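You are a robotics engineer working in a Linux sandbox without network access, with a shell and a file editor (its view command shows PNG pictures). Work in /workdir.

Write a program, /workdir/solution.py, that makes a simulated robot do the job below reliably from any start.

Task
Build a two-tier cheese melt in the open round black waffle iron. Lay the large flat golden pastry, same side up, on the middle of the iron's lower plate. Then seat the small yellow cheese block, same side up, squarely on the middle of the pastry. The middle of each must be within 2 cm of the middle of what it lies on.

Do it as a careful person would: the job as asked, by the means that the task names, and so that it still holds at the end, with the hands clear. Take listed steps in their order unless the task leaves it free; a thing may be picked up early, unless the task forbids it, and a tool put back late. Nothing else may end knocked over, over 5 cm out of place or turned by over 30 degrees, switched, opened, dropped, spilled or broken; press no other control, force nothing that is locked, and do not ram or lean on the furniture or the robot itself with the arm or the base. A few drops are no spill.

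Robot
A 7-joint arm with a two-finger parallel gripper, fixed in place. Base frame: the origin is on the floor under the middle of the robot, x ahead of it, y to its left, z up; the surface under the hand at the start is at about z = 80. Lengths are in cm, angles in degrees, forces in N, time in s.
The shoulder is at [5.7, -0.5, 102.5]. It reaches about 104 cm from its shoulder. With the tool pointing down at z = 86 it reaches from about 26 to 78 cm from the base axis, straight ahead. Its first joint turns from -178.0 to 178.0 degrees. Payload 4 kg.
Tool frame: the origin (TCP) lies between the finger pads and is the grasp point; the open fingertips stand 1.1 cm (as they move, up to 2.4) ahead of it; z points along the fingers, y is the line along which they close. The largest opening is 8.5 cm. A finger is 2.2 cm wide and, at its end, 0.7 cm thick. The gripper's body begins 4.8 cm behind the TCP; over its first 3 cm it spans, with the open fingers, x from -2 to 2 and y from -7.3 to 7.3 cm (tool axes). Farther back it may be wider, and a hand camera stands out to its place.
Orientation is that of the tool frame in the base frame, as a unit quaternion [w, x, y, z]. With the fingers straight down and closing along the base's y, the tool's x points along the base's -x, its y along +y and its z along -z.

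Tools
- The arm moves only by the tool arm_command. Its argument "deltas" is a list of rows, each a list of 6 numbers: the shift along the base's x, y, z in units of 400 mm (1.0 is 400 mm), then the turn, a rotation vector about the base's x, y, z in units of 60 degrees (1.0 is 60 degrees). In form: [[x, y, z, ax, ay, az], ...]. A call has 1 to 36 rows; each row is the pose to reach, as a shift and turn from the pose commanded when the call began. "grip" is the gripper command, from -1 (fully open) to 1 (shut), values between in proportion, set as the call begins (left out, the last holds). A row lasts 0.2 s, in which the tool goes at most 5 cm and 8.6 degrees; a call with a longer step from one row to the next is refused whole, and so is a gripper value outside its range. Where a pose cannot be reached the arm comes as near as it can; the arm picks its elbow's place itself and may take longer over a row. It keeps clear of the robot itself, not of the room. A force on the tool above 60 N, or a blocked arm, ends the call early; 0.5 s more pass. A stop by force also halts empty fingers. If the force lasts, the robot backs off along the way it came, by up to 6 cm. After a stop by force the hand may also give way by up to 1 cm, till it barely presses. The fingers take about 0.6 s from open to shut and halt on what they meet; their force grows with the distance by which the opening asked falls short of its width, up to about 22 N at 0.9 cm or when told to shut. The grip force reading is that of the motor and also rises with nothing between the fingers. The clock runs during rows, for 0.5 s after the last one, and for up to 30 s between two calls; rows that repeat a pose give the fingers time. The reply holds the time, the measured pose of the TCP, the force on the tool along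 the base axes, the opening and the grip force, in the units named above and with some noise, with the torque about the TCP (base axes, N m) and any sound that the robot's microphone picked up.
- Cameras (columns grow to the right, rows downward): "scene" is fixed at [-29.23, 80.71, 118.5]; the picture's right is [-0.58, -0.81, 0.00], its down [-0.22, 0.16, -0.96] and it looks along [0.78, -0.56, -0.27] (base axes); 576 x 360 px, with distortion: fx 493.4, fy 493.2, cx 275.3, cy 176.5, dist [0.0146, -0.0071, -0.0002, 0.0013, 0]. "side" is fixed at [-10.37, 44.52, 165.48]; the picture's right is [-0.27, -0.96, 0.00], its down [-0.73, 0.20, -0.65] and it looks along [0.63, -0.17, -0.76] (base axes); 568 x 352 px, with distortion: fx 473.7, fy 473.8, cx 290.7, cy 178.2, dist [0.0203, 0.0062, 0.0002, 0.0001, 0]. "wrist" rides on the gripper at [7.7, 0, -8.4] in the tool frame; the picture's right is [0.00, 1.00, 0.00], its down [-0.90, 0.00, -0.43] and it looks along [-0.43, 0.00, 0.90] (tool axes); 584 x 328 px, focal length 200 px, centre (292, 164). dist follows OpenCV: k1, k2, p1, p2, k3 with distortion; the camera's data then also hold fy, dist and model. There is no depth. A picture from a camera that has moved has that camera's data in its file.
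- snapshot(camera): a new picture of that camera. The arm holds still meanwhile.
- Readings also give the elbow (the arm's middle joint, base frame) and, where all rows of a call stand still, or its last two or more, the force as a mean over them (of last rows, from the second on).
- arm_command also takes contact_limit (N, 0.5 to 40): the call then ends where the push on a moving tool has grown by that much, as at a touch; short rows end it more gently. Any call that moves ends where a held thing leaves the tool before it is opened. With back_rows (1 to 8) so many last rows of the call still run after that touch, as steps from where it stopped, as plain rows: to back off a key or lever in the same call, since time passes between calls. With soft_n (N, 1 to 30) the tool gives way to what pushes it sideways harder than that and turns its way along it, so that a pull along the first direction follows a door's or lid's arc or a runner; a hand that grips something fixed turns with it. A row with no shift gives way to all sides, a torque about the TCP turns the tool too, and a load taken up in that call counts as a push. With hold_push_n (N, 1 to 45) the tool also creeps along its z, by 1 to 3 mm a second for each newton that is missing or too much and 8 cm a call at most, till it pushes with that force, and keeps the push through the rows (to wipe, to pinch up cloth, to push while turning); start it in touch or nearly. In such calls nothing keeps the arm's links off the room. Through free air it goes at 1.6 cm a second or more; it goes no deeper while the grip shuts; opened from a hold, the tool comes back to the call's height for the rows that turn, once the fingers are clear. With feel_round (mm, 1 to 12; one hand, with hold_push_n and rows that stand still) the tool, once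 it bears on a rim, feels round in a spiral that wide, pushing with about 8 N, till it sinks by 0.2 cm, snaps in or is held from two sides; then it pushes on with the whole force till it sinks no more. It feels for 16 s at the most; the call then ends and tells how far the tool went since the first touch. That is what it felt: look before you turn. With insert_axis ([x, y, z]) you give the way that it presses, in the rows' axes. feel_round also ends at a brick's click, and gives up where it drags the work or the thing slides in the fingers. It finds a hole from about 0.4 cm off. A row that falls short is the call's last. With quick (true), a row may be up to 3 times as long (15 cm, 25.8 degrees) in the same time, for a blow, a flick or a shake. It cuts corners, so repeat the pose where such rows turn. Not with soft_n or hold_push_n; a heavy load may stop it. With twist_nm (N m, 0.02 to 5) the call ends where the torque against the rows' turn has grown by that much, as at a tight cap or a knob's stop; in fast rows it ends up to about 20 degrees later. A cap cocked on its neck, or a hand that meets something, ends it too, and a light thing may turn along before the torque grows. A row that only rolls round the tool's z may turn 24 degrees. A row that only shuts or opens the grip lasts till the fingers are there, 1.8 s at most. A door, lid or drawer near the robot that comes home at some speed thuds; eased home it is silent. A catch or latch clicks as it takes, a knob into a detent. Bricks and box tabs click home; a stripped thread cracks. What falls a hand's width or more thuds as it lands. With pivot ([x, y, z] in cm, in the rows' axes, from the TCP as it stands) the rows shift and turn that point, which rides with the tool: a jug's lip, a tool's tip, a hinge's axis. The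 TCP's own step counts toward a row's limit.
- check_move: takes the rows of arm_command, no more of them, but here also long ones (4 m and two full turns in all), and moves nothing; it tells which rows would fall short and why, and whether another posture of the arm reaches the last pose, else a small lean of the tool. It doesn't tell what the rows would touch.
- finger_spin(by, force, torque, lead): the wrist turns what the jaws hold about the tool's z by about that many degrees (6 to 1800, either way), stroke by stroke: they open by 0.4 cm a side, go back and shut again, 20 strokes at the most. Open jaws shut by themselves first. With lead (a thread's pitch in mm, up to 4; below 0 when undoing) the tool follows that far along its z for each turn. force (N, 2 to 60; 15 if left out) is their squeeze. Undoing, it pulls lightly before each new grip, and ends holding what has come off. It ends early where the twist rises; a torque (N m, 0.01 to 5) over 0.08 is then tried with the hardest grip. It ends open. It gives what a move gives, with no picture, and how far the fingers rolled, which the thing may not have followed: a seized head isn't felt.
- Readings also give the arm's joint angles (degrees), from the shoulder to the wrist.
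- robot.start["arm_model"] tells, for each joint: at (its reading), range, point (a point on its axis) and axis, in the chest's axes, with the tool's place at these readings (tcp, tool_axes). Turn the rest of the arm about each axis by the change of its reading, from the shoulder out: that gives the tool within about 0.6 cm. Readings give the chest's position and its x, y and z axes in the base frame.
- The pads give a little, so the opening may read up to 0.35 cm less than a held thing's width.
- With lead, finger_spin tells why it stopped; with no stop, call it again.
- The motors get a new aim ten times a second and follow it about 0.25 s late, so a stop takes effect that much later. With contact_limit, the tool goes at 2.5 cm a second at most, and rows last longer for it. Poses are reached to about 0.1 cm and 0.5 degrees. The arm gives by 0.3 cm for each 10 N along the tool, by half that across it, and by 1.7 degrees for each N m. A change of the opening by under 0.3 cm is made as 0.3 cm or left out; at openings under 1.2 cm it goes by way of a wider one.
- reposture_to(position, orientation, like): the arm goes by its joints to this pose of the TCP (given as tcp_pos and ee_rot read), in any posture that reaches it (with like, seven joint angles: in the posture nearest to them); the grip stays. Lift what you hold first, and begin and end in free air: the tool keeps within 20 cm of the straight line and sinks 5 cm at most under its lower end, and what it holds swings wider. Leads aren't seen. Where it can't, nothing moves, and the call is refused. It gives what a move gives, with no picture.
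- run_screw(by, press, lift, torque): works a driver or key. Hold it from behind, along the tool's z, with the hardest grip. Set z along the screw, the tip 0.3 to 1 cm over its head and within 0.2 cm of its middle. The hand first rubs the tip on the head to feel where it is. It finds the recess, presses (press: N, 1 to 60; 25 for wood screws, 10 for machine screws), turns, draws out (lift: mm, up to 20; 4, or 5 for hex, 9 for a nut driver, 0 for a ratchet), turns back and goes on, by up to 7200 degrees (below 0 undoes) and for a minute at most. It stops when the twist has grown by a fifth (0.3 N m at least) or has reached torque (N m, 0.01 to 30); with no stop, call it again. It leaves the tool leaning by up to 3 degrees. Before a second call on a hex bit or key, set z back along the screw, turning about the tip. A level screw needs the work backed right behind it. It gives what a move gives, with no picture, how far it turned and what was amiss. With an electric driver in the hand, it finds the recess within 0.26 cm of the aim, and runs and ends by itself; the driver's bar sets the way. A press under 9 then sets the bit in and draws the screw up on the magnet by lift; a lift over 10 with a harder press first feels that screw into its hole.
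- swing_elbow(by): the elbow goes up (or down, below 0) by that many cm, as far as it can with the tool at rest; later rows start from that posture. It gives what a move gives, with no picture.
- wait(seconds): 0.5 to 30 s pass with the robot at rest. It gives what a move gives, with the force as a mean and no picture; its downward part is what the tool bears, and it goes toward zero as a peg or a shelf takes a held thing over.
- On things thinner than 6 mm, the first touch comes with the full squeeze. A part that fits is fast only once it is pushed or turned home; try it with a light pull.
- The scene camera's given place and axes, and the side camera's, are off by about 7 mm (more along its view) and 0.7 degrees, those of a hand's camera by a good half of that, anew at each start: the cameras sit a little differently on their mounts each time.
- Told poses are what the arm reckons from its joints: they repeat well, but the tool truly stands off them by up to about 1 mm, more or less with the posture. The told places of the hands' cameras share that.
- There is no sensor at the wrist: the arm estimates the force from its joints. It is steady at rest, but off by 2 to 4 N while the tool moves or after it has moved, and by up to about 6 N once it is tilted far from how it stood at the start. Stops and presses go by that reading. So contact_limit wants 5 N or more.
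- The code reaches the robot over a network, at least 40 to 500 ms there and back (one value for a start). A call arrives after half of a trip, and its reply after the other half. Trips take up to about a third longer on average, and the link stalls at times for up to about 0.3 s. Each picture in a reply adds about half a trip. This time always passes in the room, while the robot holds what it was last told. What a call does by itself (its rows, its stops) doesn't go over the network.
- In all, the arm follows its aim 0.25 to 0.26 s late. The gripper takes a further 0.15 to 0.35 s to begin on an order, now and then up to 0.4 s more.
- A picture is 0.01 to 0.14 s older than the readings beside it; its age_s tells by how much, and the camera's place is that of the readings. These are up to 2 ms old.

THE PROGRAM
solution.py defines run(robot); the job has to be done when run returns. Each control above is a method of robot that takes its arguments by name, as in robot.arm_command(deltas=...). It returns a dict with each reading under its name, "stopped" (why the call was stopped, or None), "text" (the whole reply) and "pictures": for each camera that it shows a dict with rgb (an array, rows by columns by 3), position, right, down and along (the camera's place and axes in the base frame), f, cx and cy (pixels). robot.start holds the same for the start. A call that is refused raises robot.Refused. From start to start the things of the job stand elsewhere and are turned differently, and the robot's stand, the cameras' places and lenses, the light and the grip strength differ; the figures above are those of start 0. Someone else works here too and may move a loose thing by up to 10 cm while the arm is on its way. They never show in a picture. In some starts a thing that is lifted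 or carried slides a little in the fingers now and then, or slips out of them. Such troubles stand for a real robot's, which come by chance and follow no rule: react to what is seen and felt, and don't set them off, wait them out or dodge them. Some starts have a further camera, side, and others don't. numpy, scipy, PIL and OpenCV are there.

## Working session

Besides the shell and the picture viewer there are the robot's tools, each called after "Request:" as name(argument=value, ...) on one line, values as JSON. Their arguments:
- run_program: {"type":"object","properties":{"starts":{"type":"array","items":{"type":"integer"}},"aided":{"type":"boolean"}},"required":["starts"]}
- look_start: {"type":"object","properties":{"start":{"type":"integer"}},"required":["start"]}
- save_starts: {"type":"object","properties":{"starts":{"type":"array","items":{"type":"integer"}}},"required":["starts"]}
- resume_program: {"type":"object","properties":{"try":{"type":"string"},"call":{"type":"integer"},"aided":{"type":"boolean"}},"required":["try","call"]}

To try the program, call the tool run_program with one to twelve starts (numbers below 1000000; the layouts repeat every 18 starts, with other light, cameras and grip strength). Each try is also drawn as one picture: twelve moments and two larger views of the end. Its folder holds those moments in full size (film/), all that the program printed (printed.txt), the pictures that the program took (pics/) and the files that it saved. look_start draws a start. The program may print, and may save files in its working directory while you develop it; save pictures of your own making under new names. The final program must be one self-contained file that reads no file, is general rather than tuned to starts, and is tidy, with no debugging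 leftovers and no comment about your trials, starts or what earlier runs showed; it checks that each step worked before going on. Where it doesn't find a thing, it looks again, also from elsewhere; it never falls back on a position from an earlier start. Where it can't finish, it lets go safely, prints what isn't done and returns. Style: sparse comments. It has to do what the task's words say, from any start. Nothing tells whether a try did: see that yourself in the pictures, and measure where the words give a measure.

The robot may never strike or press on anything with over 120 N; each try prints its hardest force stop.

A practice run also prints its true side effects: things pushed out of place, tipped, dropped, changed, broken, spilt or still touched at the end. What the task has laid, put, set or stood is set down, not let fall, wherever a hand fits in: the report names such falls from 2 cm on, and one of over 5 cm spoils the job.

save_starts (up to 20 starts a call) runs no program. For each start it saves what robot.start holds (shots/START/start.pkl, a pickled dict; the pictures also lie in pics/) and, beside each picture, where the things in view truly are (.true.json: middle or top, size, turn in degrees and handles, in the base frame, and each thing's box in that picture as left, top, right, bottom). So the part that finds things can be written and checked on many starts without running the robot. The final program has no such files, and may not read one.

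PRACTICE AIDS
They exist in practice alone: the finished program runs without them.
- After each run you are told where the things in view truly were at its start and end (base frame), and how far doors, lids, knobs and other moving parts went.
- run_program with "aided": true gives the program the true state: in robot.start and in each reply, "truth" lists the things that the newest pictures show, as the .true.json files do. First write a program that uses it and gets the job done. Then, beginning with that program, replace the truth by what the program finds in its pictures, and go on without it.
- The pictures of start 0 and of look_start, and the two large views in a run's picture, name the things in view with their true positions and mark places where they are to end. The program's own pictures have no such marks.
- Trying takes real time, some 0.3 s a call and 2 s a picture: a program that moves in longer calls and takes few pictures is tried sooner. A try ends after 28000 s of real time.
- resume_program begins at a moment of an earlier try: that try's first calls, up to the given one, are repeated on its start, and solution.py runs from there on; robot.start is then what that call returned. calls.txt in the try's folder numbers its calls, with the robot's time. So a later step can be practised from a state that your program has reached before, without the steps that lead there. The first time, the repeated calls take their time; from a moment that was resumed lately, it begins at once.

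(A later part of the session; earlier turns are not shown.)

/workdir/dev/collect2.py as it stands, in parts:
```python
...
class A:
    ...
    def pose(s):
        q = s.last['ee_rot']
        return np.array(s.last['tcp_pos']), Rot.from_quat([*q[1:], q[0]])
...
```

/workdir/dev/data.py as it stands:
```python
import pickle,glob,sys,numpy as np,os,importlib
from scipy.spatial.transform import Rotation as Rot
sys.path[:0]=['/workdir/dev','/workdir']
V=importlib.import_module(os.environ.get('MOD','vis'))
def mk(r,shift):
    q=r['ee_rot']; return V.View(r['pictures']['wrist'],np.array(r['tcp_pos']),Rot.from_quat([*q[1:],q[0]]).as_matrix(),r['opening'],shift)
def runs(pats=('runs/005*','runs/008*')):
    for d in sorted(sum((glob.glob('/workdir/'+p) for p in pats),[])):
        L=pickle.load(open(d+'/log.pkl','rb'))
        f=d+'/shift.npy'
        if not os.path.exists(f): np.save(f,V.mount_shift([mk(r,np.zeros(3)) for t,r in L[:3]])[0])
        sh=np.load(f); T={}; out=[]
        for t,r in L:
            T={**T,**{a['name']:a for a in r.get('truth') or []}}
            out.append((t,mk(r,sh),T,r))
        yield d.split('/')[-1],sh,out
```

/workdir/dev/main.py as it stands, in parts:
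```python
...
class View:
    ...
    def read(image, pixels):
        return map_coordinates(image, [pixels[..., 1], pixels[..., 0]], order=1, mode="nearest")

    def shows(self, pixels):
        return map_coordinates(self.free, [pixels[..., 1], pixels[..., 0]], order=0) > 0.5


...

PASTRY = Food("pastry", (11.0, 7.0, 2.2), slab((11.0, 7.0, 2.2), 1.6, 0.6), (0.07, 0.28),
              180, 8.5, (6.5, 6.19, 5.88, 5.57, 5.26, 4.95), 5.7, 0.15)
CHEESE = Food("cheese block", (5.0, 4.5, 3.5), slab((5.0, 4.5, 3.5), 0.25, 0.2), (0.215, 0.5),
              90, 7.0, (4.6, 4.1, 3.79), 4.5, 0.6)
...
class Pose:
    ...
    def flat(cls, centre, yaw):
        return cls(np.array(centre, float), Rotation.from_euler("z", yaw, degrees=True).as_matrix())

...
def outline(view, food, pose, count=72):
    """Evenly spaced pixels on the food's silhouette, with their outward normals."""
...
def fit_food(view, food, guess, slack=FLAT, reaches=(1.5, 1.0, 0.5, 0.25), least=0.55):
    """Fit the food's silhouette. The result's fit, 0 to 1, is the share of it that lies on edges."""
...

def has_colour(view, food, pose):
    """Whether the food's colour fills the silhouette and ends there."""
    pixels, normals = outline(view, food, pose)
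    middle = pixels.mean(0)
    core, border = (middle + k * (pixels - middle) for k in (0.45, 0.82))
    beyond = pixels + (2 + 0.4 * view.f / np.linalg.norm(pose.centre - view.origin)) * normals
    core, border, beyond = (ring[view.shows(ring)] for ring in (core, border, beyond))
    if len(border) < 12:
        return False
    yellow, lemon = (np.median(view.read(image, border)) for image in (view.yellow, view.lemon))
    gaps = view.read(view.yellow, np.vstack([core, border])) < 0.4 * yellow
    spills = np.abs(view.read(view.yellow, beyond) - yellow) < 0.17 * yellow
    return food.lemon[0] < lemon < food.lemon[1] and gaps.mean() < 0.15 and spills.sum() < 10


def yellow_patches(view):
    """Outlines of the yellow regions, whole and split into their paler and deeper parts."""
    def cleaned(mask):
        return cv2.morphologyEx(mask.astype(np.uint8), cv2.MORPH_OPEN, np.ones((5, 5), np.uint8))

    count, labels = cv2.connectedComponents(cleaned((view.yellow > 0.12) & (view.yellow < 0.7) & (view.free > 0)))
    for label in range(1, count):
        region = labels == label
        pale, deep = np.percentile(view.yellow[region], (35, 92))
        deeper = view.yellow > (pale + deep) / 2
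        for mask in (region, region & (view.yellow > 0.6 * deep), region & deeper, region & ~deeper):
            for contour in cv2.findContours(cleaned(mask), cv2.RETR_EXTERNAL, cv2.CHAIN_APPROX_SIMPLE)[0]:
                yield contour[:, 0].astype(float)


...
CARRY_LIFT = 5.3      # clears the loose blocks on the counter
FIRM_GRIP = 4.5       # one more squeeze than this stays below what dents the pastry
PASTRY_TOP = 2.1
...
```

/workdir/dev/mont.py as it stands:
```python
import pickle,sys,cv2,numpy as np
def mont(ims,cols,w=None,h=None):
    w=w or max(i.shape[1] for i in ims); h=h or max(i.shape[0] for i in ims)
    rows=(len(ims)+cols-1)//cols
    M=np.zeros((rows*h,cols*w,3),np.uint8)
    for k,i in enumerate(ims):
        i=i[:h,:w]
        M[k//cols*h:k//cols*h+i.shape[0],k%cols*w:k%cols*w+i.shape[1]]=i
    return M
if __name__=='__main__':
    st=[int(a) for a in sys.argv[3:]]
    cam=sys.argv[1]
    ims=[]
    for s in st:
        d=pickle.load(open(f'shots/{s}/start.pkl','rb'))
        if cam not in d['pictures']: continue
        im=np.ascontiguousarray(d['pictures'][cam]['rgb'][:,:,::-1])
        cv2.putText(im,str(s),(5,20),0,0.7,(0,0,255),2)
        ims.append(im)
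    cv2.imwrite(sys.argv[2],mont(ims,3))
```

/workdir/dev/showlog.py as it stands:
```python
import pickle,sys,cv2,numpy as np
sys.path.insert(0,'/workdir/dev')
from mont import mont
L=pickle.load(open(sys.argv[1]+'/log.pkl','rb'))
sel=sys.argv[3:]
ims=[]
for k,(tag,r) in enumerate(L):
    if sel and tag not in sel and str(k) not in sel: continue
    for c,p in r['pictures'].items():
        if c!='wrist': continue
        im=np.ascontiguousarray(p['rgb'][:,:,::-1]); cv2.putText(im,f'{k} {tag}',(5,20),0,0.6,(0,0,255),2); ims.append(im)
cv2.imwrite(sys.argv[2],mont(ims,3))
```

```bash
cd /workdir/dev; cat > ev_col.py <<'EOF'
from data import *
import collections
N={'cheese pastry':V.PASTRY,'yellow cheese block':V.CHEESE}
def st(view,pose,food):
    pixels, normals = V.outline(view, food, pose)
    middle = pixels.mean(0)
    core, border = (middle + k * (pixels - middle) for k in (0.45, 0.82))
    beyond = pixels + (2 + 0.4 * view.f / np.linalg.norm(pose.centre - view.origin)) * normals
    core, border, beyond = (ring[view.shows(ring)] for ring in (core, border, beyond))
    if len(border) < 12: return
    yellow, lemon = (np.median(view.read(image, border)) for image in (view.yellow, view.lemon))
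    gaps = view.read(view.yellow, np.vstack([core, border])) < 0.4 * yellow
    spills = np.abs(view.read(view.yellow, beyond) - yellow) < 0.17 * yellow
    g=np.median(view.read(view.grey,border))
    sp2=spills&(np.abs(view.read(view.grey,beyond)-g)<.25)
    return lemon,gaps.mean(),spills.sum(),sp2.sum()
R=collections.defaultdict(list)
hc=V.has_colour; V.has_colour=lambda *a:True
for name,sh,L in runs():
    for t,v,T,r in L:
        for n,f in N.items():
            k=f.name[0]; tr=T[n]
            if t in('survey',k+'look',k+'near',k+'in',k+'placed','cplaced'):
                p=V.fit_food(v,f,V.Pose.flat(tr['centre'],tr['yaw']))
                s=st(v,p,f)
                if s and p.fit>.6: R[k,t].append(s)
np.set_printoptions(suppress=True,precision=2,linewidth=200)
for k,a in R.items(): print(k,np.min(a,0),np.max(a,0),np.sort(np.array(a)[:,2]))
EOF
MOD=main python3 ev_col.py; cd ..; python3 dev/showlog.py runs/008_start9 /tmp/a.png clook cnear cin cfront cover cplaced;  python3 dev/showlog.py runs/008_start5 /tmp/b.png survey iron plook pin pover cplaced; python3 -c "
import cv2,numpy as np
cv2.imwrite('/tmp/a.png',np.vstack([cv2.imread('/tmp/a.png'),cv2.imread('/tmp/b.png')]))"
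```

```text
('p', 'survey') [0.17 0.   0.   0.  ] [0.22 0.   0.   0.  ] [0. 0. 0. 0. 0. 0. 0. 0. 0. 0. 0. 0.]
('c', 'survey') [0.28 0.   0.   0.  ] [0.31 0.   5.   0.  ] [0. 0. 0. 0. 0. 0. 0. 0. 0. 0. 1. 5.]
('p', 'plook') [0.15 0.   0.   0.  ] [0.17 0.03 0.   0.  ] [0. 0. 0. 0. 0. 0. 0. 0. 0. 0. 0. 0. 0.]
('p', 'pnear') [0.14 0.   0.   0.  ] [0.17 0.1  0.   0.  ] [0. 0. 0. 0. 0. 0. 0. 0. 0. 0. 0. 0. 0.]
('p', 'pin') [0.14 0.   0.   0.  ] [0.17 0.01 0.   0.  ] [0. 0. 0. 0. 0. 0. 0. 0. 0. 0. 0. 0. 0.]
('p', 'pplaced') [0.15 0.   0.   0.  ] [0.19 0.08 0.   0.  ] [0. 0. 0. 0. 0. 0. 0. 0. 0. 0. 0.]
('c', 'clook') [0.26 0.   0.   0.  ] [0.33 0.   7.   0.  ] [0. 0. 0. 0. 0. 0. 0. 0. 0. 0. 0. 0. 2. 7.]
('c', 'cnear') [0.24 0.   0.   0.  ] [ 0.34  0.   12.    4.  ] [ 0.  0.  0.  0.  0.  0.  0.  0.  0.  1.  3.  5. 11. 12.]
('c', 'cin') [0.23 0.   0.   0.  ] [ 0.33  0.   13.    4.  ] [ 0.  0.  0.  2.  3.  4.  5.  6.  6.  6. 10. 11. 12. 13.]
('p', 'cplaced') [0.18 0.   0.   0.  ] [0.21 0.03 0.   0.  ] [0. 0. 0. 0. 0. 0. 0. 0. 0. 0.]
('c', 'cplaced') [0.29 0.   0.   0.  ] [ 0.34  0.   17.   17.  ] [ 0.  0.  0.  0.  0.  0.  0.  0.  0. 12. 14. 15. 16. 17.]
```

View /tmp/a.png

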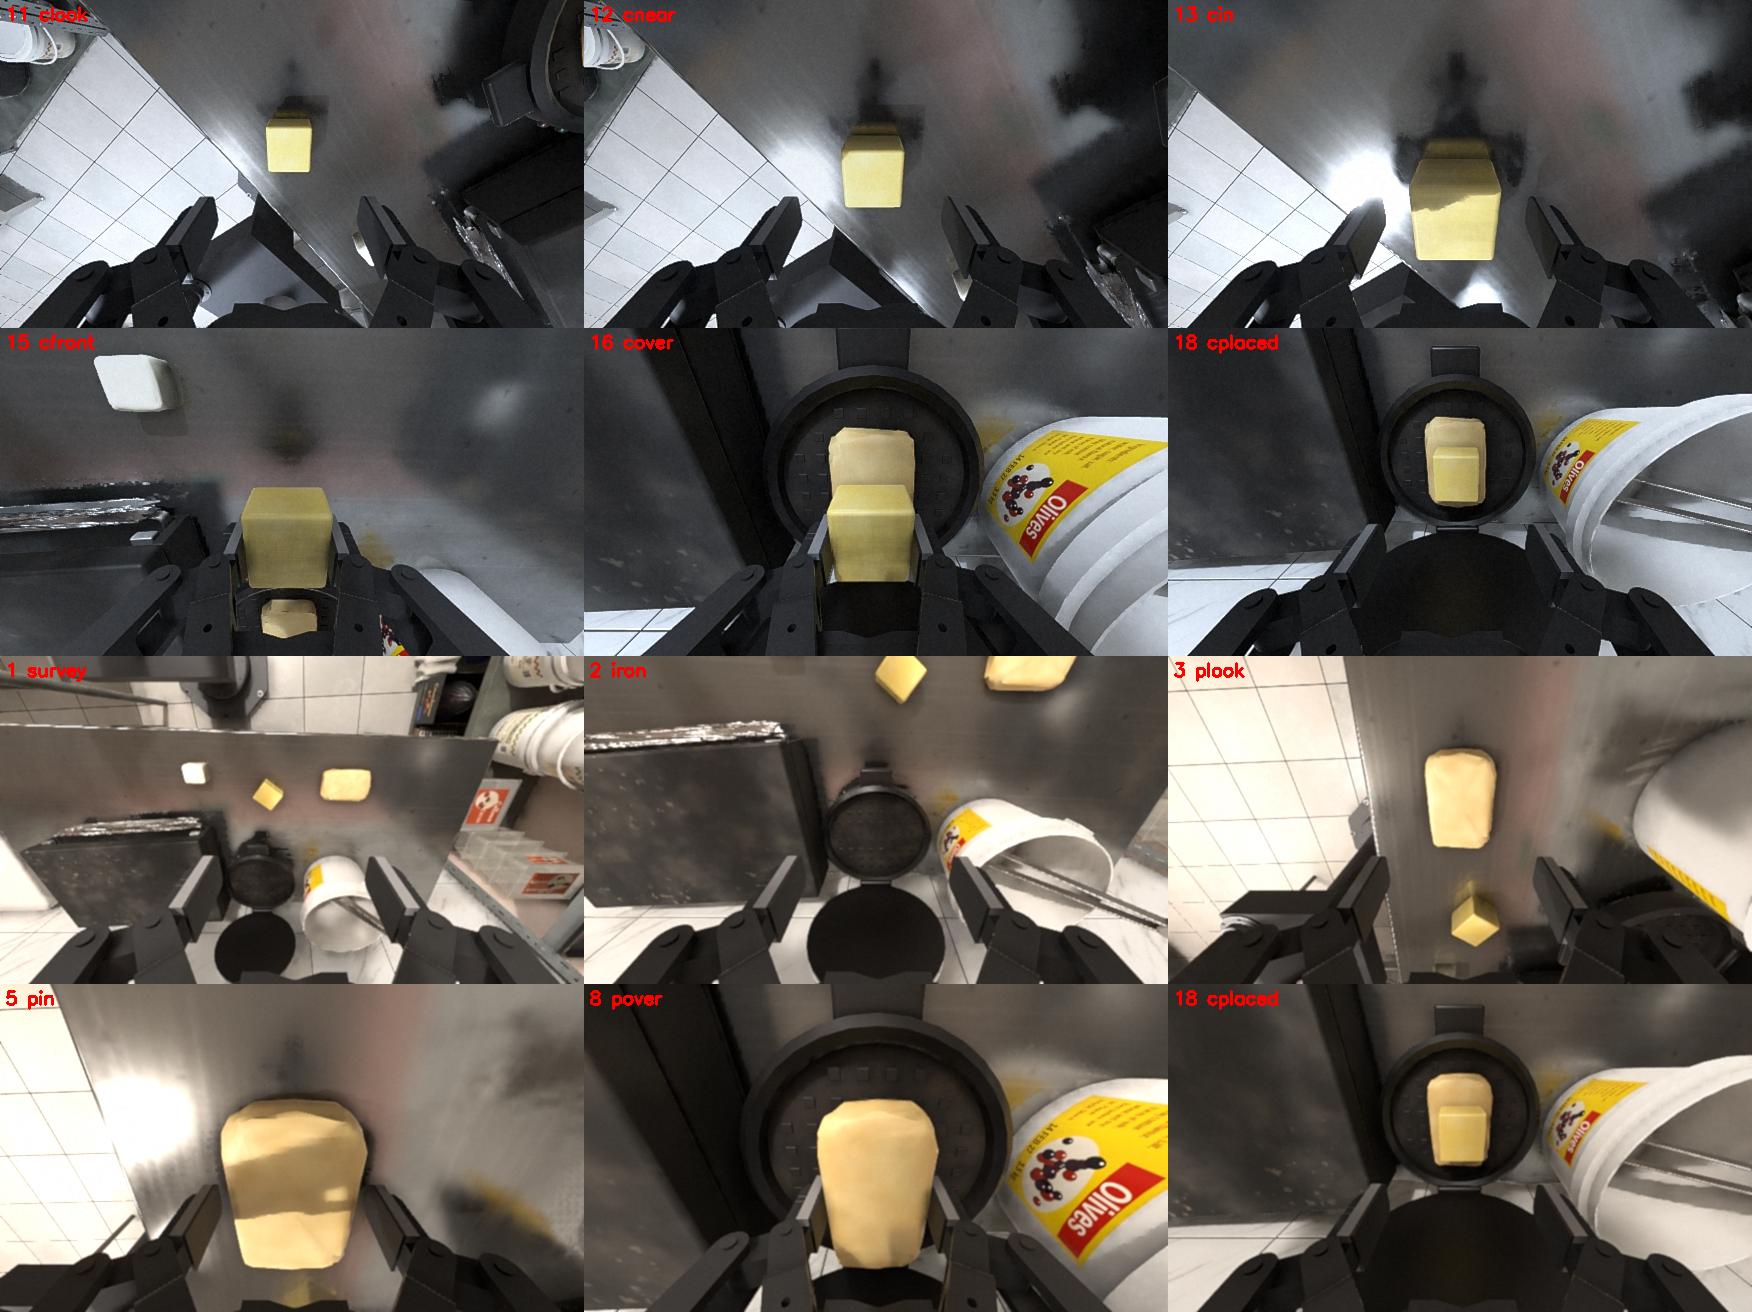

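```bash
cd /workdir/dev; python3 - <<'EOF'
s=open('main.py').read()
a=s.index("def has_colour"); b=s.index("def yellow_patches")
s=s[:a]+'''def has_colour(view, food, pose):
    """Whether the food's colour fills the silhouette."""
    pixels, _ = outline(view, food, pose)
    middle = pixels.mean(0)
    core, border = (ring[view.shows(ring)] for ring in (middle + k * (pixels - middle) for k in (0.45, 0.82)))
    if len(border) < 12:
        return False
    yellow, lemon = (np.median(view.read(image, border)) for image in (view.yellow, view.lemon))
    gaps = view.read(view.yellow, np.vstack([core, border])) < 0.4 * yellow
    return food.lemon[0] < lemon < food.lemon[1] and gaps.mean() < 0.2


'''+s[b:]
s=s.replace("(0.07, 0.28),","(0.07, 0.26),").replace("(0.215, 0.5),","(0.205, 0.5),")
open('main.py','w').write(s)
EOF
MOD=main python3 ev_food.py | tail -28; cd ..; cat dev/main.py dev/wrap.py > solution.py
```

```text
008_start16 cplaced c [-0.2 -0.2 -0.1] 80 0.92
008_start2 cplaced p NONE
008_start2 cplaced p NONE
008_start2 cplaced p NONE
008_start2 cplaced c [-0.4  0.  -0.1] -7 0.84
008_start7 iron c [-12.1  18.9  -2.2] -36 0.64
008_start7 cplaced p NONE
008_start7 cplaced c [-1.  -0.1 -0.1] 89 0.91
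('p', 'survey') 12 mean [ 0.14 -0.06 -0.   -0.78  0.97  0.  ] sd [0.2  0.41 0.   1.32] minfit 0.95
('c', 'survey') 12 mean [-0.04 -0.04 -0.05  1.07  0.97  0.08] sd [0.14 0.26 0.   2.3 ] minfit 0.87
('p', 'iron') 6 mean [ 0.09 -0.22  0.    0.62  0.94  0.  ] sd [0.15 0.28 0.   1.51] minfit 0.92
('c', 'iron') 5 mean [-0.06 -0.09 -0.05 -0.6   0.86  0.2 ] sd [0.25 0.27 0.   2.78] minfit 0.68
('p', 'plook') 13 mean [-0.05 -0.06 -0.02  0.79  0.93  0.  ] sd [0.1  0.09 0.05 0.49] minfit 0.88
('p', 'pnear') 13 mean [-0.03 -0.05 -0.    0.36  0.9   0.  ] sd [0.08 0.08 0.03 0.35] minfit 0.85
('p', 'pin') 13 mean [-0.02 -0.04 -0.    0.38  0.81  0.  ] sd [0.14 0.07 0.08 0.56] minfit 0.66
('p', 'pfront') 10 mean [-0.01  0.01 -0.22  0.56  0.86  0.  ] sd [0.21 0.1  0.39 3.57] minfit 0.61
('p', 'pover') 10 mean [-0.06 -0.04 -0.1   1.08  0.88  0.  ] sd [0.17 0.12 0.46 3.42] minfit 0.6
('p', 'pplaced') 11 mean [-0.03  0.   -0.02  0.42  0.91  0.  ] sd [0.08 0.08 0.04 1.31] minfit 0.68
('c', 'clook') 14 mean [-0.1  -0.02 -0.05  0.15  0.96  0.29] sd [0.21 0.1  0.   1.61] minfit 0.88
('c', 'cnear') 14 mean [-0.07 -0.01 -0.05 -0.78  0.95  0.  ] sd [0.1  0.08 0.   0.98] minfit 0.87
('c', 'cin') 14 mean [-0.03 -0.02 -0.05  0.08  0.96  0.  ] sd [0.09 0.08 0.   0.86] minfit 0.91
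('c', 'cfront') 10 mean [ 0.11  0.   -0.04  1.25  0.97  0.  ] sd [0.07 0.05 0.06 0.85] minfit 0.94
('c', 'cover') 10 mean [ 0.06 -0.01  0.05  4.69  0.92  0.  ] sd [0.09 0.09 0.14 2.65] minfit 0.87
('p', 'under') 10 mean [ 0.05  0.04 -0.    2.78  0.9   0.  ] sd [0.05 0.09 0.   0.88] minfit 0.74
('p', 'cplaced') 10 mean [ 0.04 -0.03  0.    0.27  0.93  0.  ] sd [0.07 0.11 0.   0.97] minfit 0.91
('c', 'cplaced') 13 mean [-0.23 -0.05 -0.05 -2.48  0.9   0.54] sd [0.11 0.13 0.   3.63] minfit 0.81
('c', 'pplaced') 1 mean [-0.06  0.13 -0.05 -1.6   0.94  0.  ] sd [0. 0. 0. 0.] minfit 0.94
[(np.float64(0.77), '005_start4', 'pplaced', 'p', array([37.4, 16.8, 81.1])), (np.float64(0.76), '005_start4', 'pplaced', 'c', array([38.4, 19.1, 81.7])), (np.float64(0.73), '008_start5', 'iron', 'c', array([39.2, 46.5, 83.8])), (np.float64(0.64), '008_start7', 'iron', 'c', array([38.2, 44.7, 83.9])), (np.float64(0.63), '008_start5', 'plook', 'p', array([40.1, 30.2, 81.1])), (np.float64(0.61), '008_start5', 'survey', 'c', array([37.5, 47.8, 83.9]))]
```

Request:
run_program(starts=[0,4])

```text
start 0: the program ran to its end; ended at 95 s after 62 calls; force stops 0; side effects: none; picture: runs/009_start0/film.png
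truly, at the start (base frame, cm): cheese pastry middle [42.9, 62.6, 81.1], turned -90.0 degrees; waffle iron plate top [58.5, 26.5, 84.1], turned -90.0 degrees; yellow cheese block middle [34.9, 22.7, 81.7], turned -2.0 degrees; party grill middle [56.5, -4.0, 84.6], turned -86.0 degrees; grill tray middle [52.2, -4.1, 82.2], slid to 0.0 (shut 0.0, open 19.0); waffle iron lid middle [67.9, 26.5, 95.5], turned to 84.0 degrees (shut 0.0, open 84.0); white cheese piece middle [30.0, 14.0, 81.5], turned -90.0 degrees; waffle iron middle [57.9, 26.5, 83.0], turned -90.0 degrees; olive tongs arm middle [59.7, 48.5, 88.8], turned to -0.0 degrees (shut 0.0, open 7.0); olives pail middle [61.0, 46.8, 87.5], turned -28.0 degrees
truly, at the end (base frame, cm): cheese pastry middle [58.4, 26.4, 85.2], turned 179.0 degrees; waffle iron plate top [58.5, 26.5, 84.1], turned -90.0 degrees; yellow cheese block middle [58.2, 26.4, 87.9], turned 2.0 degrees; waffle iron lid middle [67.9, 26.5, 95.5], turned to 84.0 degrees (shut 0.0, open 84.0); waffle iron middle [57.9, 26.5, 83.0], turned -90.0 degrees; olive tongs arm middle [59.7, 48.5, 88.8], turned to -0.0 degrees (shut 0.0, open 7.0); olives pail middle [61.0, 46.8, 87.5], turned -28.0 degrees; white cheese piece middle [30.0, 14.0, 81.5], turned -90.0 degrees; olive tongs middle [61.6, 50.4, 90.7], turned -85.0 degrees; party grill middle [56.5, -4.0, 84.6], turned -86.0 degrees; grill tray middle [52.2, -4.1, 82.2], slid to 0.0 (shut 0.0, open 19.0)
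truly, parts that move: grill tray slides from 0 (shut) to 190 (open) mm: 0 at the start, 0 to 0 on the way, 0 at the end; waffle iron lid turns from 0 (shut) to 84 (open) degrees: 84 at the start, 84 to 84 on the way, 84 at the end; olive tongs arm turns from 0 (shut) to 7 (open) degrees: -0 at the start, -0 to -0 on the way, -0 at the end
The pastry is in place.
The cheese block is in place.

start 4: the program ran to its end; ended at 103 s after 60 calls; force stops 0; side effects: none; picture: runs/009_start4/film.png
truly, at the start (base frame, cm): cheese pastry middle [46.5, 38.7, 81.1], turned -90.0 degrees; waffle iron plate top [68.5, 21.5, 84.1], turned -90.0 degrees; yellow cheese block middle [37.7, 16.4, 81.7], turned -179.0 degrees; white cheese piece middle [40.0, 9.0, 81.5], turned -90.0 degrees
truly, at the end (base frame, cm): cheese pastry middle [68.3, 21.6, 85.2], turned 0.0 degrees; waffle iron plate top [68.5, 21.5, 84.1], turned -90.0 degrees; yellow cheese block middle [68.1, 21.6, 87.9], turned -89.0 degrees; waffle iron lid middle [77.9, 21.5, 95.5], turned to 84.0 degrees (shut 0.0, open 84.0); waffle iron middle [67.9, 21.5, 83.0], turned -90.0 degrees; olive tongs arm middle [69.7, 43.5, 88.8], turned to -0.0 degrees (shut 0.0, open 7.0); white cheese piece middle [40.0, 9.0, 81.5], turned -90.0 degrees; olives pail middle [71.0, 41.8, 87.5], turned -28.0 degrees; olive tongs middle [71.6, 45.4, 90.7], turned -85.0 degrees; party grill middle [66.5, -9.0, 84.6], turned -86.0 degrees; grill tray middle [62.2, -9.1, 82.2], slid to 0.0 (shut 0.0, open 19.0)
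truly, parts that move: waffle iron lid turns from 0 (shut) to 84 (open) degrees: 84 at the start, 84 to 84 on the way, 84 at the end; olive tongs arm turns from 0 (shut) to 7 (open) degrees: -0 at the start, -0 to -0 on the way, -0 at the end; grill tray slides from 0 (shut) to 190 (open) mm: 0 at the start, 0 to 0 on the way, 0 at the end
The pastry is in place.
The cheese block is in place.
```

```bash
cd /workdir; cat runs/009_start0/log.txt | cut -c1-170
```

```text
survey 2.8 [33.0, 34.99, 115.9] F [-0.1, 0.5, 1.3] o 8.52 0.1 j7 106.2  
  pic 1 survey
    mount_shift (array([0.09, 0.29, 0.81]), np.float32(0.96546483))
    spot pastry [42.57 62.58 81.1 ] yaw 88.1 tilt 0 fit 0.97
    spot cheese block [34.96 22.55 81.75] yaw 179.9 tilt 0 fit 0.91
find_iron 6.8 [47.7, 26.87, 107.12] F [-1.7, -0.4, 0.7] o 8.52 0.0 j7 122.6  
  pic 2 find_iron
    refine_iron Iron(centre=array([58.48, 26.67, 84.1 ]), heading=np.float64(0.0))
    choose_grasp Stance(tcp=array([42.54, 61.86, 82.35]), yaw=np.float64(-91.91700802860257), lean=30)
travel 12.2 [42.23, 56.37, 91.83] F [-1.0, 1.9, 1.8] o 8.52 0.0 j7 28.7  
  pic 3 approach
    spot pastry [42.87 62.5  81.1 ] yaw 90.9 tilt 0 fit 0.93
    choose_grasp Stance(tcp=array([42.88, 61.77, 82.35]), yaw=np.float64(-89.05829369134773), lean=30)
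grip 13.8 [42.29, 56.32, 91.84] F [-1.0, 1.7, 1.5] o 8.52 0.0 j7 28.5  
approach 15.2 [42.92, 59.32, 86.7] F [-0.1, 1.6, 1.1] o 8.52 0.1 j7 31.2  
  pic 4 approach
    spot pastry [42.87 62.5  81.1 ] yaw 91.6 tilt 0 fit 0.88
approach 18.2 [42.87, 61.72, 82.35] F [-0.3, 1.4, 2.3] o 8.52 0.0 j7 31.7  
  pic 5 approach
    spot pastry [42.88 62.56 81.09] yaw 91.2 tilt 0 fit 0.76
grip 20.2 [42.88, 61.72, 82.38] F [-0.4, 1.2, 2.9] o 6.57 0.6 j7 31.6  
grip 21.6 [42.87, 61.72, 82.39] F [-0.5, 1.3, 3.8] o 6.27 2.3 j7 31.6  
grip 23.2 [42.88, 61.7, 82.38] F [-0.4, 0.8, 2.7] o 6.03 3.0 j7 31.6  
grip 24.7 [42.88, 61.7, 82.38] F [-0.4, 1.2, 4.7] o 5.85 4.9 j7 31.7  
rest 25.8 [42.88, 61.7, 82.38] F [-0.4, 1.5, 4.9] o 5.85 4.5 j7 31.7  
grip 27.2 [42.87, 61.67, 82.39] F [-0.4, 0.7, 3.1] o 5.61 6.9 j7 31.7  
rest 28.4 [42.87, 61.69, 82.39] F [-0.5, 0.9, 2.6] o 5.61 6.9 j7 31.7  
carry 29.6 [42.9, 61.77, 83.88] F [-0.1, 0.9, -0.5] o 5.55 6.4 j7 31.5  
carry 30.6 [42.85, 61.69, 87.62] F [-0.8, 1.4, -0.9] o 5.55 6.4 j7 31.4  
carry 31.8 [36.48, 61.68, 87.75] F [1.5, 1.5, -0.3] o 5.55 7.1 j7 24.7  
carry 35.4 [37.42, 26.73, 87.71] F [-1.2, 3.3, -0.7] o 5.55 6.7 j7 -47.8  
carry 36.4 [39.53, 26.7, 89.91] F [-2.0, 2.0, -0.8] o 5.55 6.6 j7 -45.3  
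carry 38.5 [52.59, 26.73, 89.98] F [-1.7, 2.3, -1.0] o 5.55 6.8 j7 -31.7  
  pic 6 deliver
    held_pose [53.42 26.62 88.19] yaw -0.6 tilt 5 fit 0.91
    refine_iron Iron(centre=array([58.4 , 26.43, 84.1 ]), heading=np.float64(0.0))
    target (array([58.4 , 26.43, 84.1 ]), np.float64(0.0))
carry 39.9 [57.64, 26.46, 89.89] F [-2.0, 3.4, -0.9] o 5.55 6.7 j7 -27.5  
  pic 7 deliver
    held_pose [58.53 26.49 88.03] yaw 0.0 tilt 1 fit 0.90
    refine_iron Iron(centre=array([58.36, 26.47, 84.1 ]), heading=np.float64(0.0))
    target (array([58.36, 26.47, 84.1 ]), np.float64(0.0))
lower 41.0 [57.44, 26.37, 89.92] F [-1.0, 2.6, -0.6] o 5.55 6.4 j7 -27.1  
lower 42.6 [57.45, 26.46, 87.8] F [-1.6, 2.9, -0.1] o 5.55 7.0 j7 -27.7  
lower 45.1 [57.45, 26.46, 86.62] F [-0.6, 2.8, 0.0] o 5.55 6.6 j7 -27.6  
grip 46.9 [57.46, 26.47, 86.63] F [-0.7, 2.9, 0.9] o 8.52 0.1 j7 -27.6  
withdraw 48.7 [51.96, 26.49, 96.15] F [-0.5, 3.0, -0.9] o 8.52 0.1 j7 -33.7  
travel 55.1 [36.39, 26.44, 99.96] F [-0.9, 0.3, 2.0] o 8.52 0.0 j7 104.3  
travel 58.6 [56.39, 26.49, 100.06] F [-0.7, 0.7, 1.5] o 8.52 0.1 j7 159.2  
  pic 8 inspect
    refine_iron Iron(centre=array([58.48, 26.55, 84.1 ]), heading=np.float64(0.0))
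    spot pastry [58.49 26.45 85.2 ] yaw 2.4 tilt 0 fit 0.93
    spot cheese block None
    choose_grasp Stance(tcp=array([34.96, 22.55, 82.75]), yaw=np.float64(-0.1419347589858262), lean=0)
travel 62.1 [34.98, 22.53, 93.81] F [0.9, 1.2, 0.7] o 8.52 0.1 j7 148.6  
  pic 9 approach
    spot cheese block [34.85 22.66 81.75] yaw 177.4 tilt 0 fit 0.95
    choose_grasp Stance(tcp=array([34.85, 22.66, 82.75]), yaw=np.float64(-2.568248772658535), lean=0)
grip 64.6 [34.98, 22.54, 93.8] F [1.0, 1.3, 0.5] o 7.05 0.1 j7 148.5  
approach 66.0 [34.81, 22.7, 87.7] F [-0.2, 0.5, 1.3] o 7.05 0.1 j7 147.5  
  pic 10 approach
    spot cheese block [35.   22.64 81.75] yaw -179.9 tilt 0 fit 0.95
approach 69.3 [35.0, 22.59, 82.79] F [-0.8, 1.3, 2.4] o 7.05 0.0 j7 153.5  
  pic 11 approach
    spot cheese block [35.04 22.67 81.75] yaw -179.8 tilt 0 fit 0.94
grip 71.6 [35.01, 22.62, 82.84] F [-0.8, 1.7, 2.5] o 4.65 0.0 j7 153.5  
grip 73.2 [35.0, 22.61, 82.74] F [-1.0, 1.0, 2.8] o 4.47 6.5 j7 153.5  
rest 74.3 [35.0, 22.61, 82.74] F [-1.1, 1.0, 2.8] o 4.47 6.3 j7 153.5  
carry 75.6 [35.03, 22.59, 84.29] F [-1.4, 0.5, -0.2] o 4.47 6.3 j7 152.5  
carry 76.6 [34.98, 22.61, 88.06] F [-0.7, 0.4, -0.1] o 4.47 6.7 j7 151.3  
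carry 77.6 [37.48, 26.62, 88.0] F [-0.6, -0.9, 0.0] o 4.47 7.1 j7 150.6  
carry 78.7 [39.52, 26.54, 91.34] F [-1.0, 0.2, -0.6] o 4.47 6.4 j7 151.4  
carry 80.5 [53.43, 26.44, 91.27] F [-0.5, 0.1, -0.1] o 4.47 6.7 j7 161.8  
  pic 12 deliver
    held_pose [53.3  26.4  90.26] yaw -177.2 tilt 1 fit 0.99
    refine_iron Iron(centre=array([58.52, 26.55, 84.1 ]), heading=np.float64(0.0))
    target None
carry 82.1 [58.39, 26.4, 91.18] F [-1.0, 1.0, 0.6] o 4.47 6.3 j7 163.0  
  pic 13 deliver
    held_pose [58.49 26.29 90.14] yaw -176.2 tilt 3 fit 0.92
    refine_iron Iron(centre=array([58.6 , 26.47, 84.1 ]), heading=np.float64(0.0))
    target (array([58.49, 26.45, 86.2 ]), np.float64(2.412442665543125))
lower 83.2 [58.46, 26.6, 91.3] F [-0.9, 1.0, 1.0] o 4.47 6.0 j7 162.6  
lower 84.5 [58.39, 26.59, 90.29] F [-0.3, 0.9, 1.6] o 4.47 6.3 j7 162.9  
lower 86.9 [58.35, 26.5, 89.01] F [-1.1, 0.4, 1.5] o 4.47 6.5 j7 163.9  
grip 88.7 [58.35, 26.5, 89.02] F [-0.9, 0.5, 1.7] o 7.05 0.1 j7 163.8  
withdraw 90.6 [58.33, 26.53, 100.04] F [-0.3, -0.2, -0.4] o 7.05 0.0 j7 162.4  
travel 91.4 [56.66, 26.42, 100.03] F [1.3, 0.8, 0.1] o 7.05 0.1 j7 159.4  
  pic 14 inspect
    refine_iron Iron(centre=array([58.48, 26.59, 84.1 ]), heading=np.float64(0.0))
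    spot pastry [58.41 26.4  85.2 ] yaw -2.2 tilt 0 fit 0.90
    spot cheese block [58.49 26.43 87.95] yaw 178.1 tilt 0 fit 0.86
grip 93.8 [56.68, 26.44, 100.02] F [1.6, 0.6, 0.2] o 8.52 0.0 j7 159.4  
travel 95.2 [46.44, 26.56, 106.01] F [-0.6, 1.7, 0.4] o 8.52 0.0 j7 152.2  
```

View /workdir/runs/009_start4/film.png

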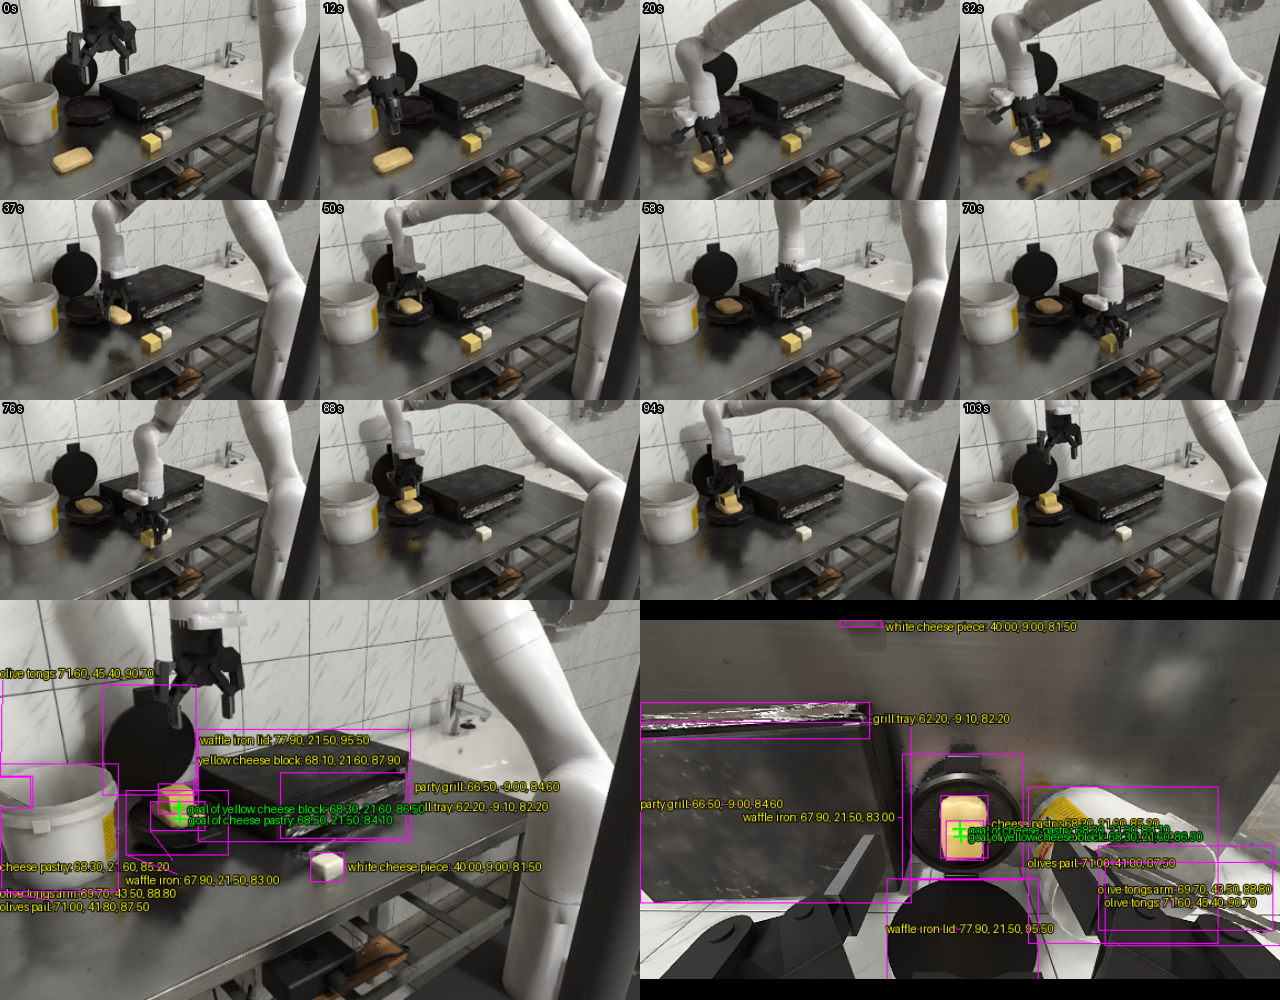

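```bash
cd /workdir; for d in runs/007* runs/008*; do echo $d $(grep -E '^grip [56]\.' $d/log.txt | head -6 | sed -E 's/^grip ([0-9.]+) .* open ([0-9.]+) ([0-9.]+) .*/\1:\2\/\3/' | tr '\n' ' ') '|' $(grep -E '^move' $d/log.txt | sed -E 's/.* open ([0-9.]+) ([0-9.]+) .*/\1\/\2/' | grep -E '^5' | tr '\n' ' ') '|' $(grep -E '^grip [34]\.' $d/log.txt | sed -E 's/^grip ([0-9.]+) .* open ([0-9.]+) ([0-9.]+) .*/\1:\2\/\3/' | tr '\n' ' '); done; grep -E '^(grip|rest)' runs/009_start4/log.txt
```

```text
runs/007_start0 6.50:6.6/1.2 6.15:6.27/2.3 5.83:6.03/3.1 5.52:5.79/5.4 6.50:6.6/0.5 6.15:6.27/2.5 | 5.79/5.1 5.79/4.4 5.79/5.3 5.79/4.4 5.79/5.4 5.79/4.7 5.79/4.3 5.79/5.1 5.79/4.4 5.79/4.7 |
runs/007_start10 6.50:6.55/1.9 6.15:6.24/2.6 5.83:5.97/4.2 5.52:5.77/5.9 6.50:6.55/1.1 6.15:6.2/2.0 | 5.73/5.2 5.73/6.0 5.73/5.4 5.73/5.5 5.73/6.3 5.73/5.3 5.73/5.1 5.73/5.8 5.73/5.4 5.73/5.6 |
runs/007_start22 6.50:6.52/0.0 6.15:6.2/0.1 5.83:5.8/0.0 5.52:5.52/0.0 6.50:6.57/0.8 6.15:6.03/3.1 | 5.52/0.2 5.52/0.1 5.52/0.1 5.52/0.2 5.52/0.2 5.84/3.8 5.84/4.5 5.84/4.1 5.84/4.4 5.84/4.7 5.88/4.2 5.84/4.0 5.84/4.1 5.84/3.6 |
runs/007_start28 6.50:6.39/2.3 6.15:6.32/2.8 5.83:5.77/4.6 6.50:6.57/0.8 6.15:6.57/8.2 5.83:5.92/5.9 | 5.77/4.4 5.77/3.9 5.77/4.6 5.77/3.9 5.77/4.3 5.83/0.6 5.95/3.2 5.95/2.6 5.95/2.0 5.92/3.5 |
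runs/008_start12 6.50:6.55/0.8 6.19:6.24/2.2 5.88:5.96/3.7 5.57:5.77/5.6 | 5.71/5.1 5.71/5.3 5.71/5.4 5.71/5.1 | 4.70:4.73/0.0 4.20:4.48/7.4
runs/008_start13 6.50:6.56/1.2 6.19:6.27/2.5 5.88:6.05/3.4 5.57:5.79/5.0 | 5.76/5.1 5.76/4.9 5.76/5.2 5.76/4.9 | 4.70:4.72/0.0 4.20:4.48/6.0
runs/008_start16 6.50:6.55/1.1 6.19:6.23/1.9 5.88:6.0/3.7 5.57:5.75/5.7 | 5.75/5.6 5.75/5.0 5.75/5.0 5.75/5.0 | 4.70:4.71/0.0 4.20:4.49/7.0
runs/008_start17 6.50:6.55/1.2 6.19:6.08/3.4 5.88:6.04/1.4 5.57:5.71/4.2 5.26:5.44/6.4 | 5.4/5.1 5.4/6.0 5.4/6.1 5.4/5.6 | 4.70:4.72/0.1 4.20:4.49/8.6
runs/008_start2 6.50:6.55/0.4 6.19:6.23/1.9 5.88:5.93/2.8 5.57:5.64/5.0 | 5.64/4.3 5.64/4.5 5.64/5.3 5.64/4.2 | 4.70:4.67/0.0 4.20:4.48/10.8 4.70:4.71/0.0 4.20:4.45/11.2 4.70:4.67/0.0 4.20:4.48/10.8 4.70:4.71/0.0 4.20:4.48/10.5
runs/008_start5 6.50:6.57/1.2 6.19:6.23/2.4 5.88:6.01/3.8 5.57:5.8/5.4 | 5.77/4.6 5.77/4.6 5.77/5.1 5.77/5.0 | 4.70:4.71/0.0 4.20:4.5/7.2
runs/008_start7 6.50:6.57/1.1 6.19:6.08/3.0 5.88:6.01/3.3 5.57:5.73/6.1 | 5.73/5.7 5.73/5.0 5.73/4.9 5.73/5.6 | 4.70:4.68/0.1 4.20:4.48/10.0 4.70:4.72/0.0 4.20:4.48/8.7
runs/008_start9 6.50:6.56/1.3 6.19:6.25/2.5 5.88:5.96/3.0 5.57:5.76/5.5 | 5.76/5.2 5.76/4.8 5.76/4.9 5.72/5.1 | 4.70:4.73/0.0 4.20:4.49/7.3
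grip 14.3 [46.17, 38.67, 93.01] F [1.5, -1.1, 0.4] o 8.53 0.1 j7 58.6  
grip 22.6 [46.56, 38.72, 82.09] F [2.2, -1.4, 0.7] o 6.56 0.9 j7 63.9  
grip 24.3 [46.54, 38.73, 82.14] F [1.7, -1.6, 0.8] o 6.24 2.2 j7 63.9  
grip 25.9 [46.57, 38.73, 82.15] F [1.8, -1.7, 2.5] o 5.97 3.8 j7 63.9  
grip 27.6 [46.54, 38.69, 82.16] F [2.3, -1.7, 2.8] o 5.75 6.1 j7 63.9  
rest 28.9 [46.54, 38.69, 82.16] F [2.3, -1.8, 2.9] o 5.75 6.2 j7 63.9  
grip 49.5 [68.26, 21.56, 86.32] F [1.0, -0.4, 0.2] o 8.53 0.1 j7 163.6  
grip 65.0 [37.7, 16.37, 93.73] F [1.0, -1.5, -0.5] o 6.99 0.1 j7 66.7  
grip 73.4 [37.88, 16.4, 82.76] F [1.1, -1.3, 0.1] o 5.0 11.0 j7 72.6  
rest 74.8 [37.88, 16.4, 82.76] F [1.0, -1.3, 0.0] o 5.0 10.9 j7 72.6  
grip 94.5 [68.16, 21.6, 89.03] F [0.4, -2.1, 0.4] o 7.05 0.2 j7 157.1  
grip 100.9 [66.5, 21.34, 100.05] F [0.2, -1.6, -0.5] o 8.53 0.1 j7 156.9  
```

```bash
cd /workdir; sed -i 's/^FIRM_GRIP = 4.5 /FIRM_GRIP = 4.0 /' dev/main.py; cat dev/main.py dev/wrap.py > solution.py
```

```text
(no output)
```

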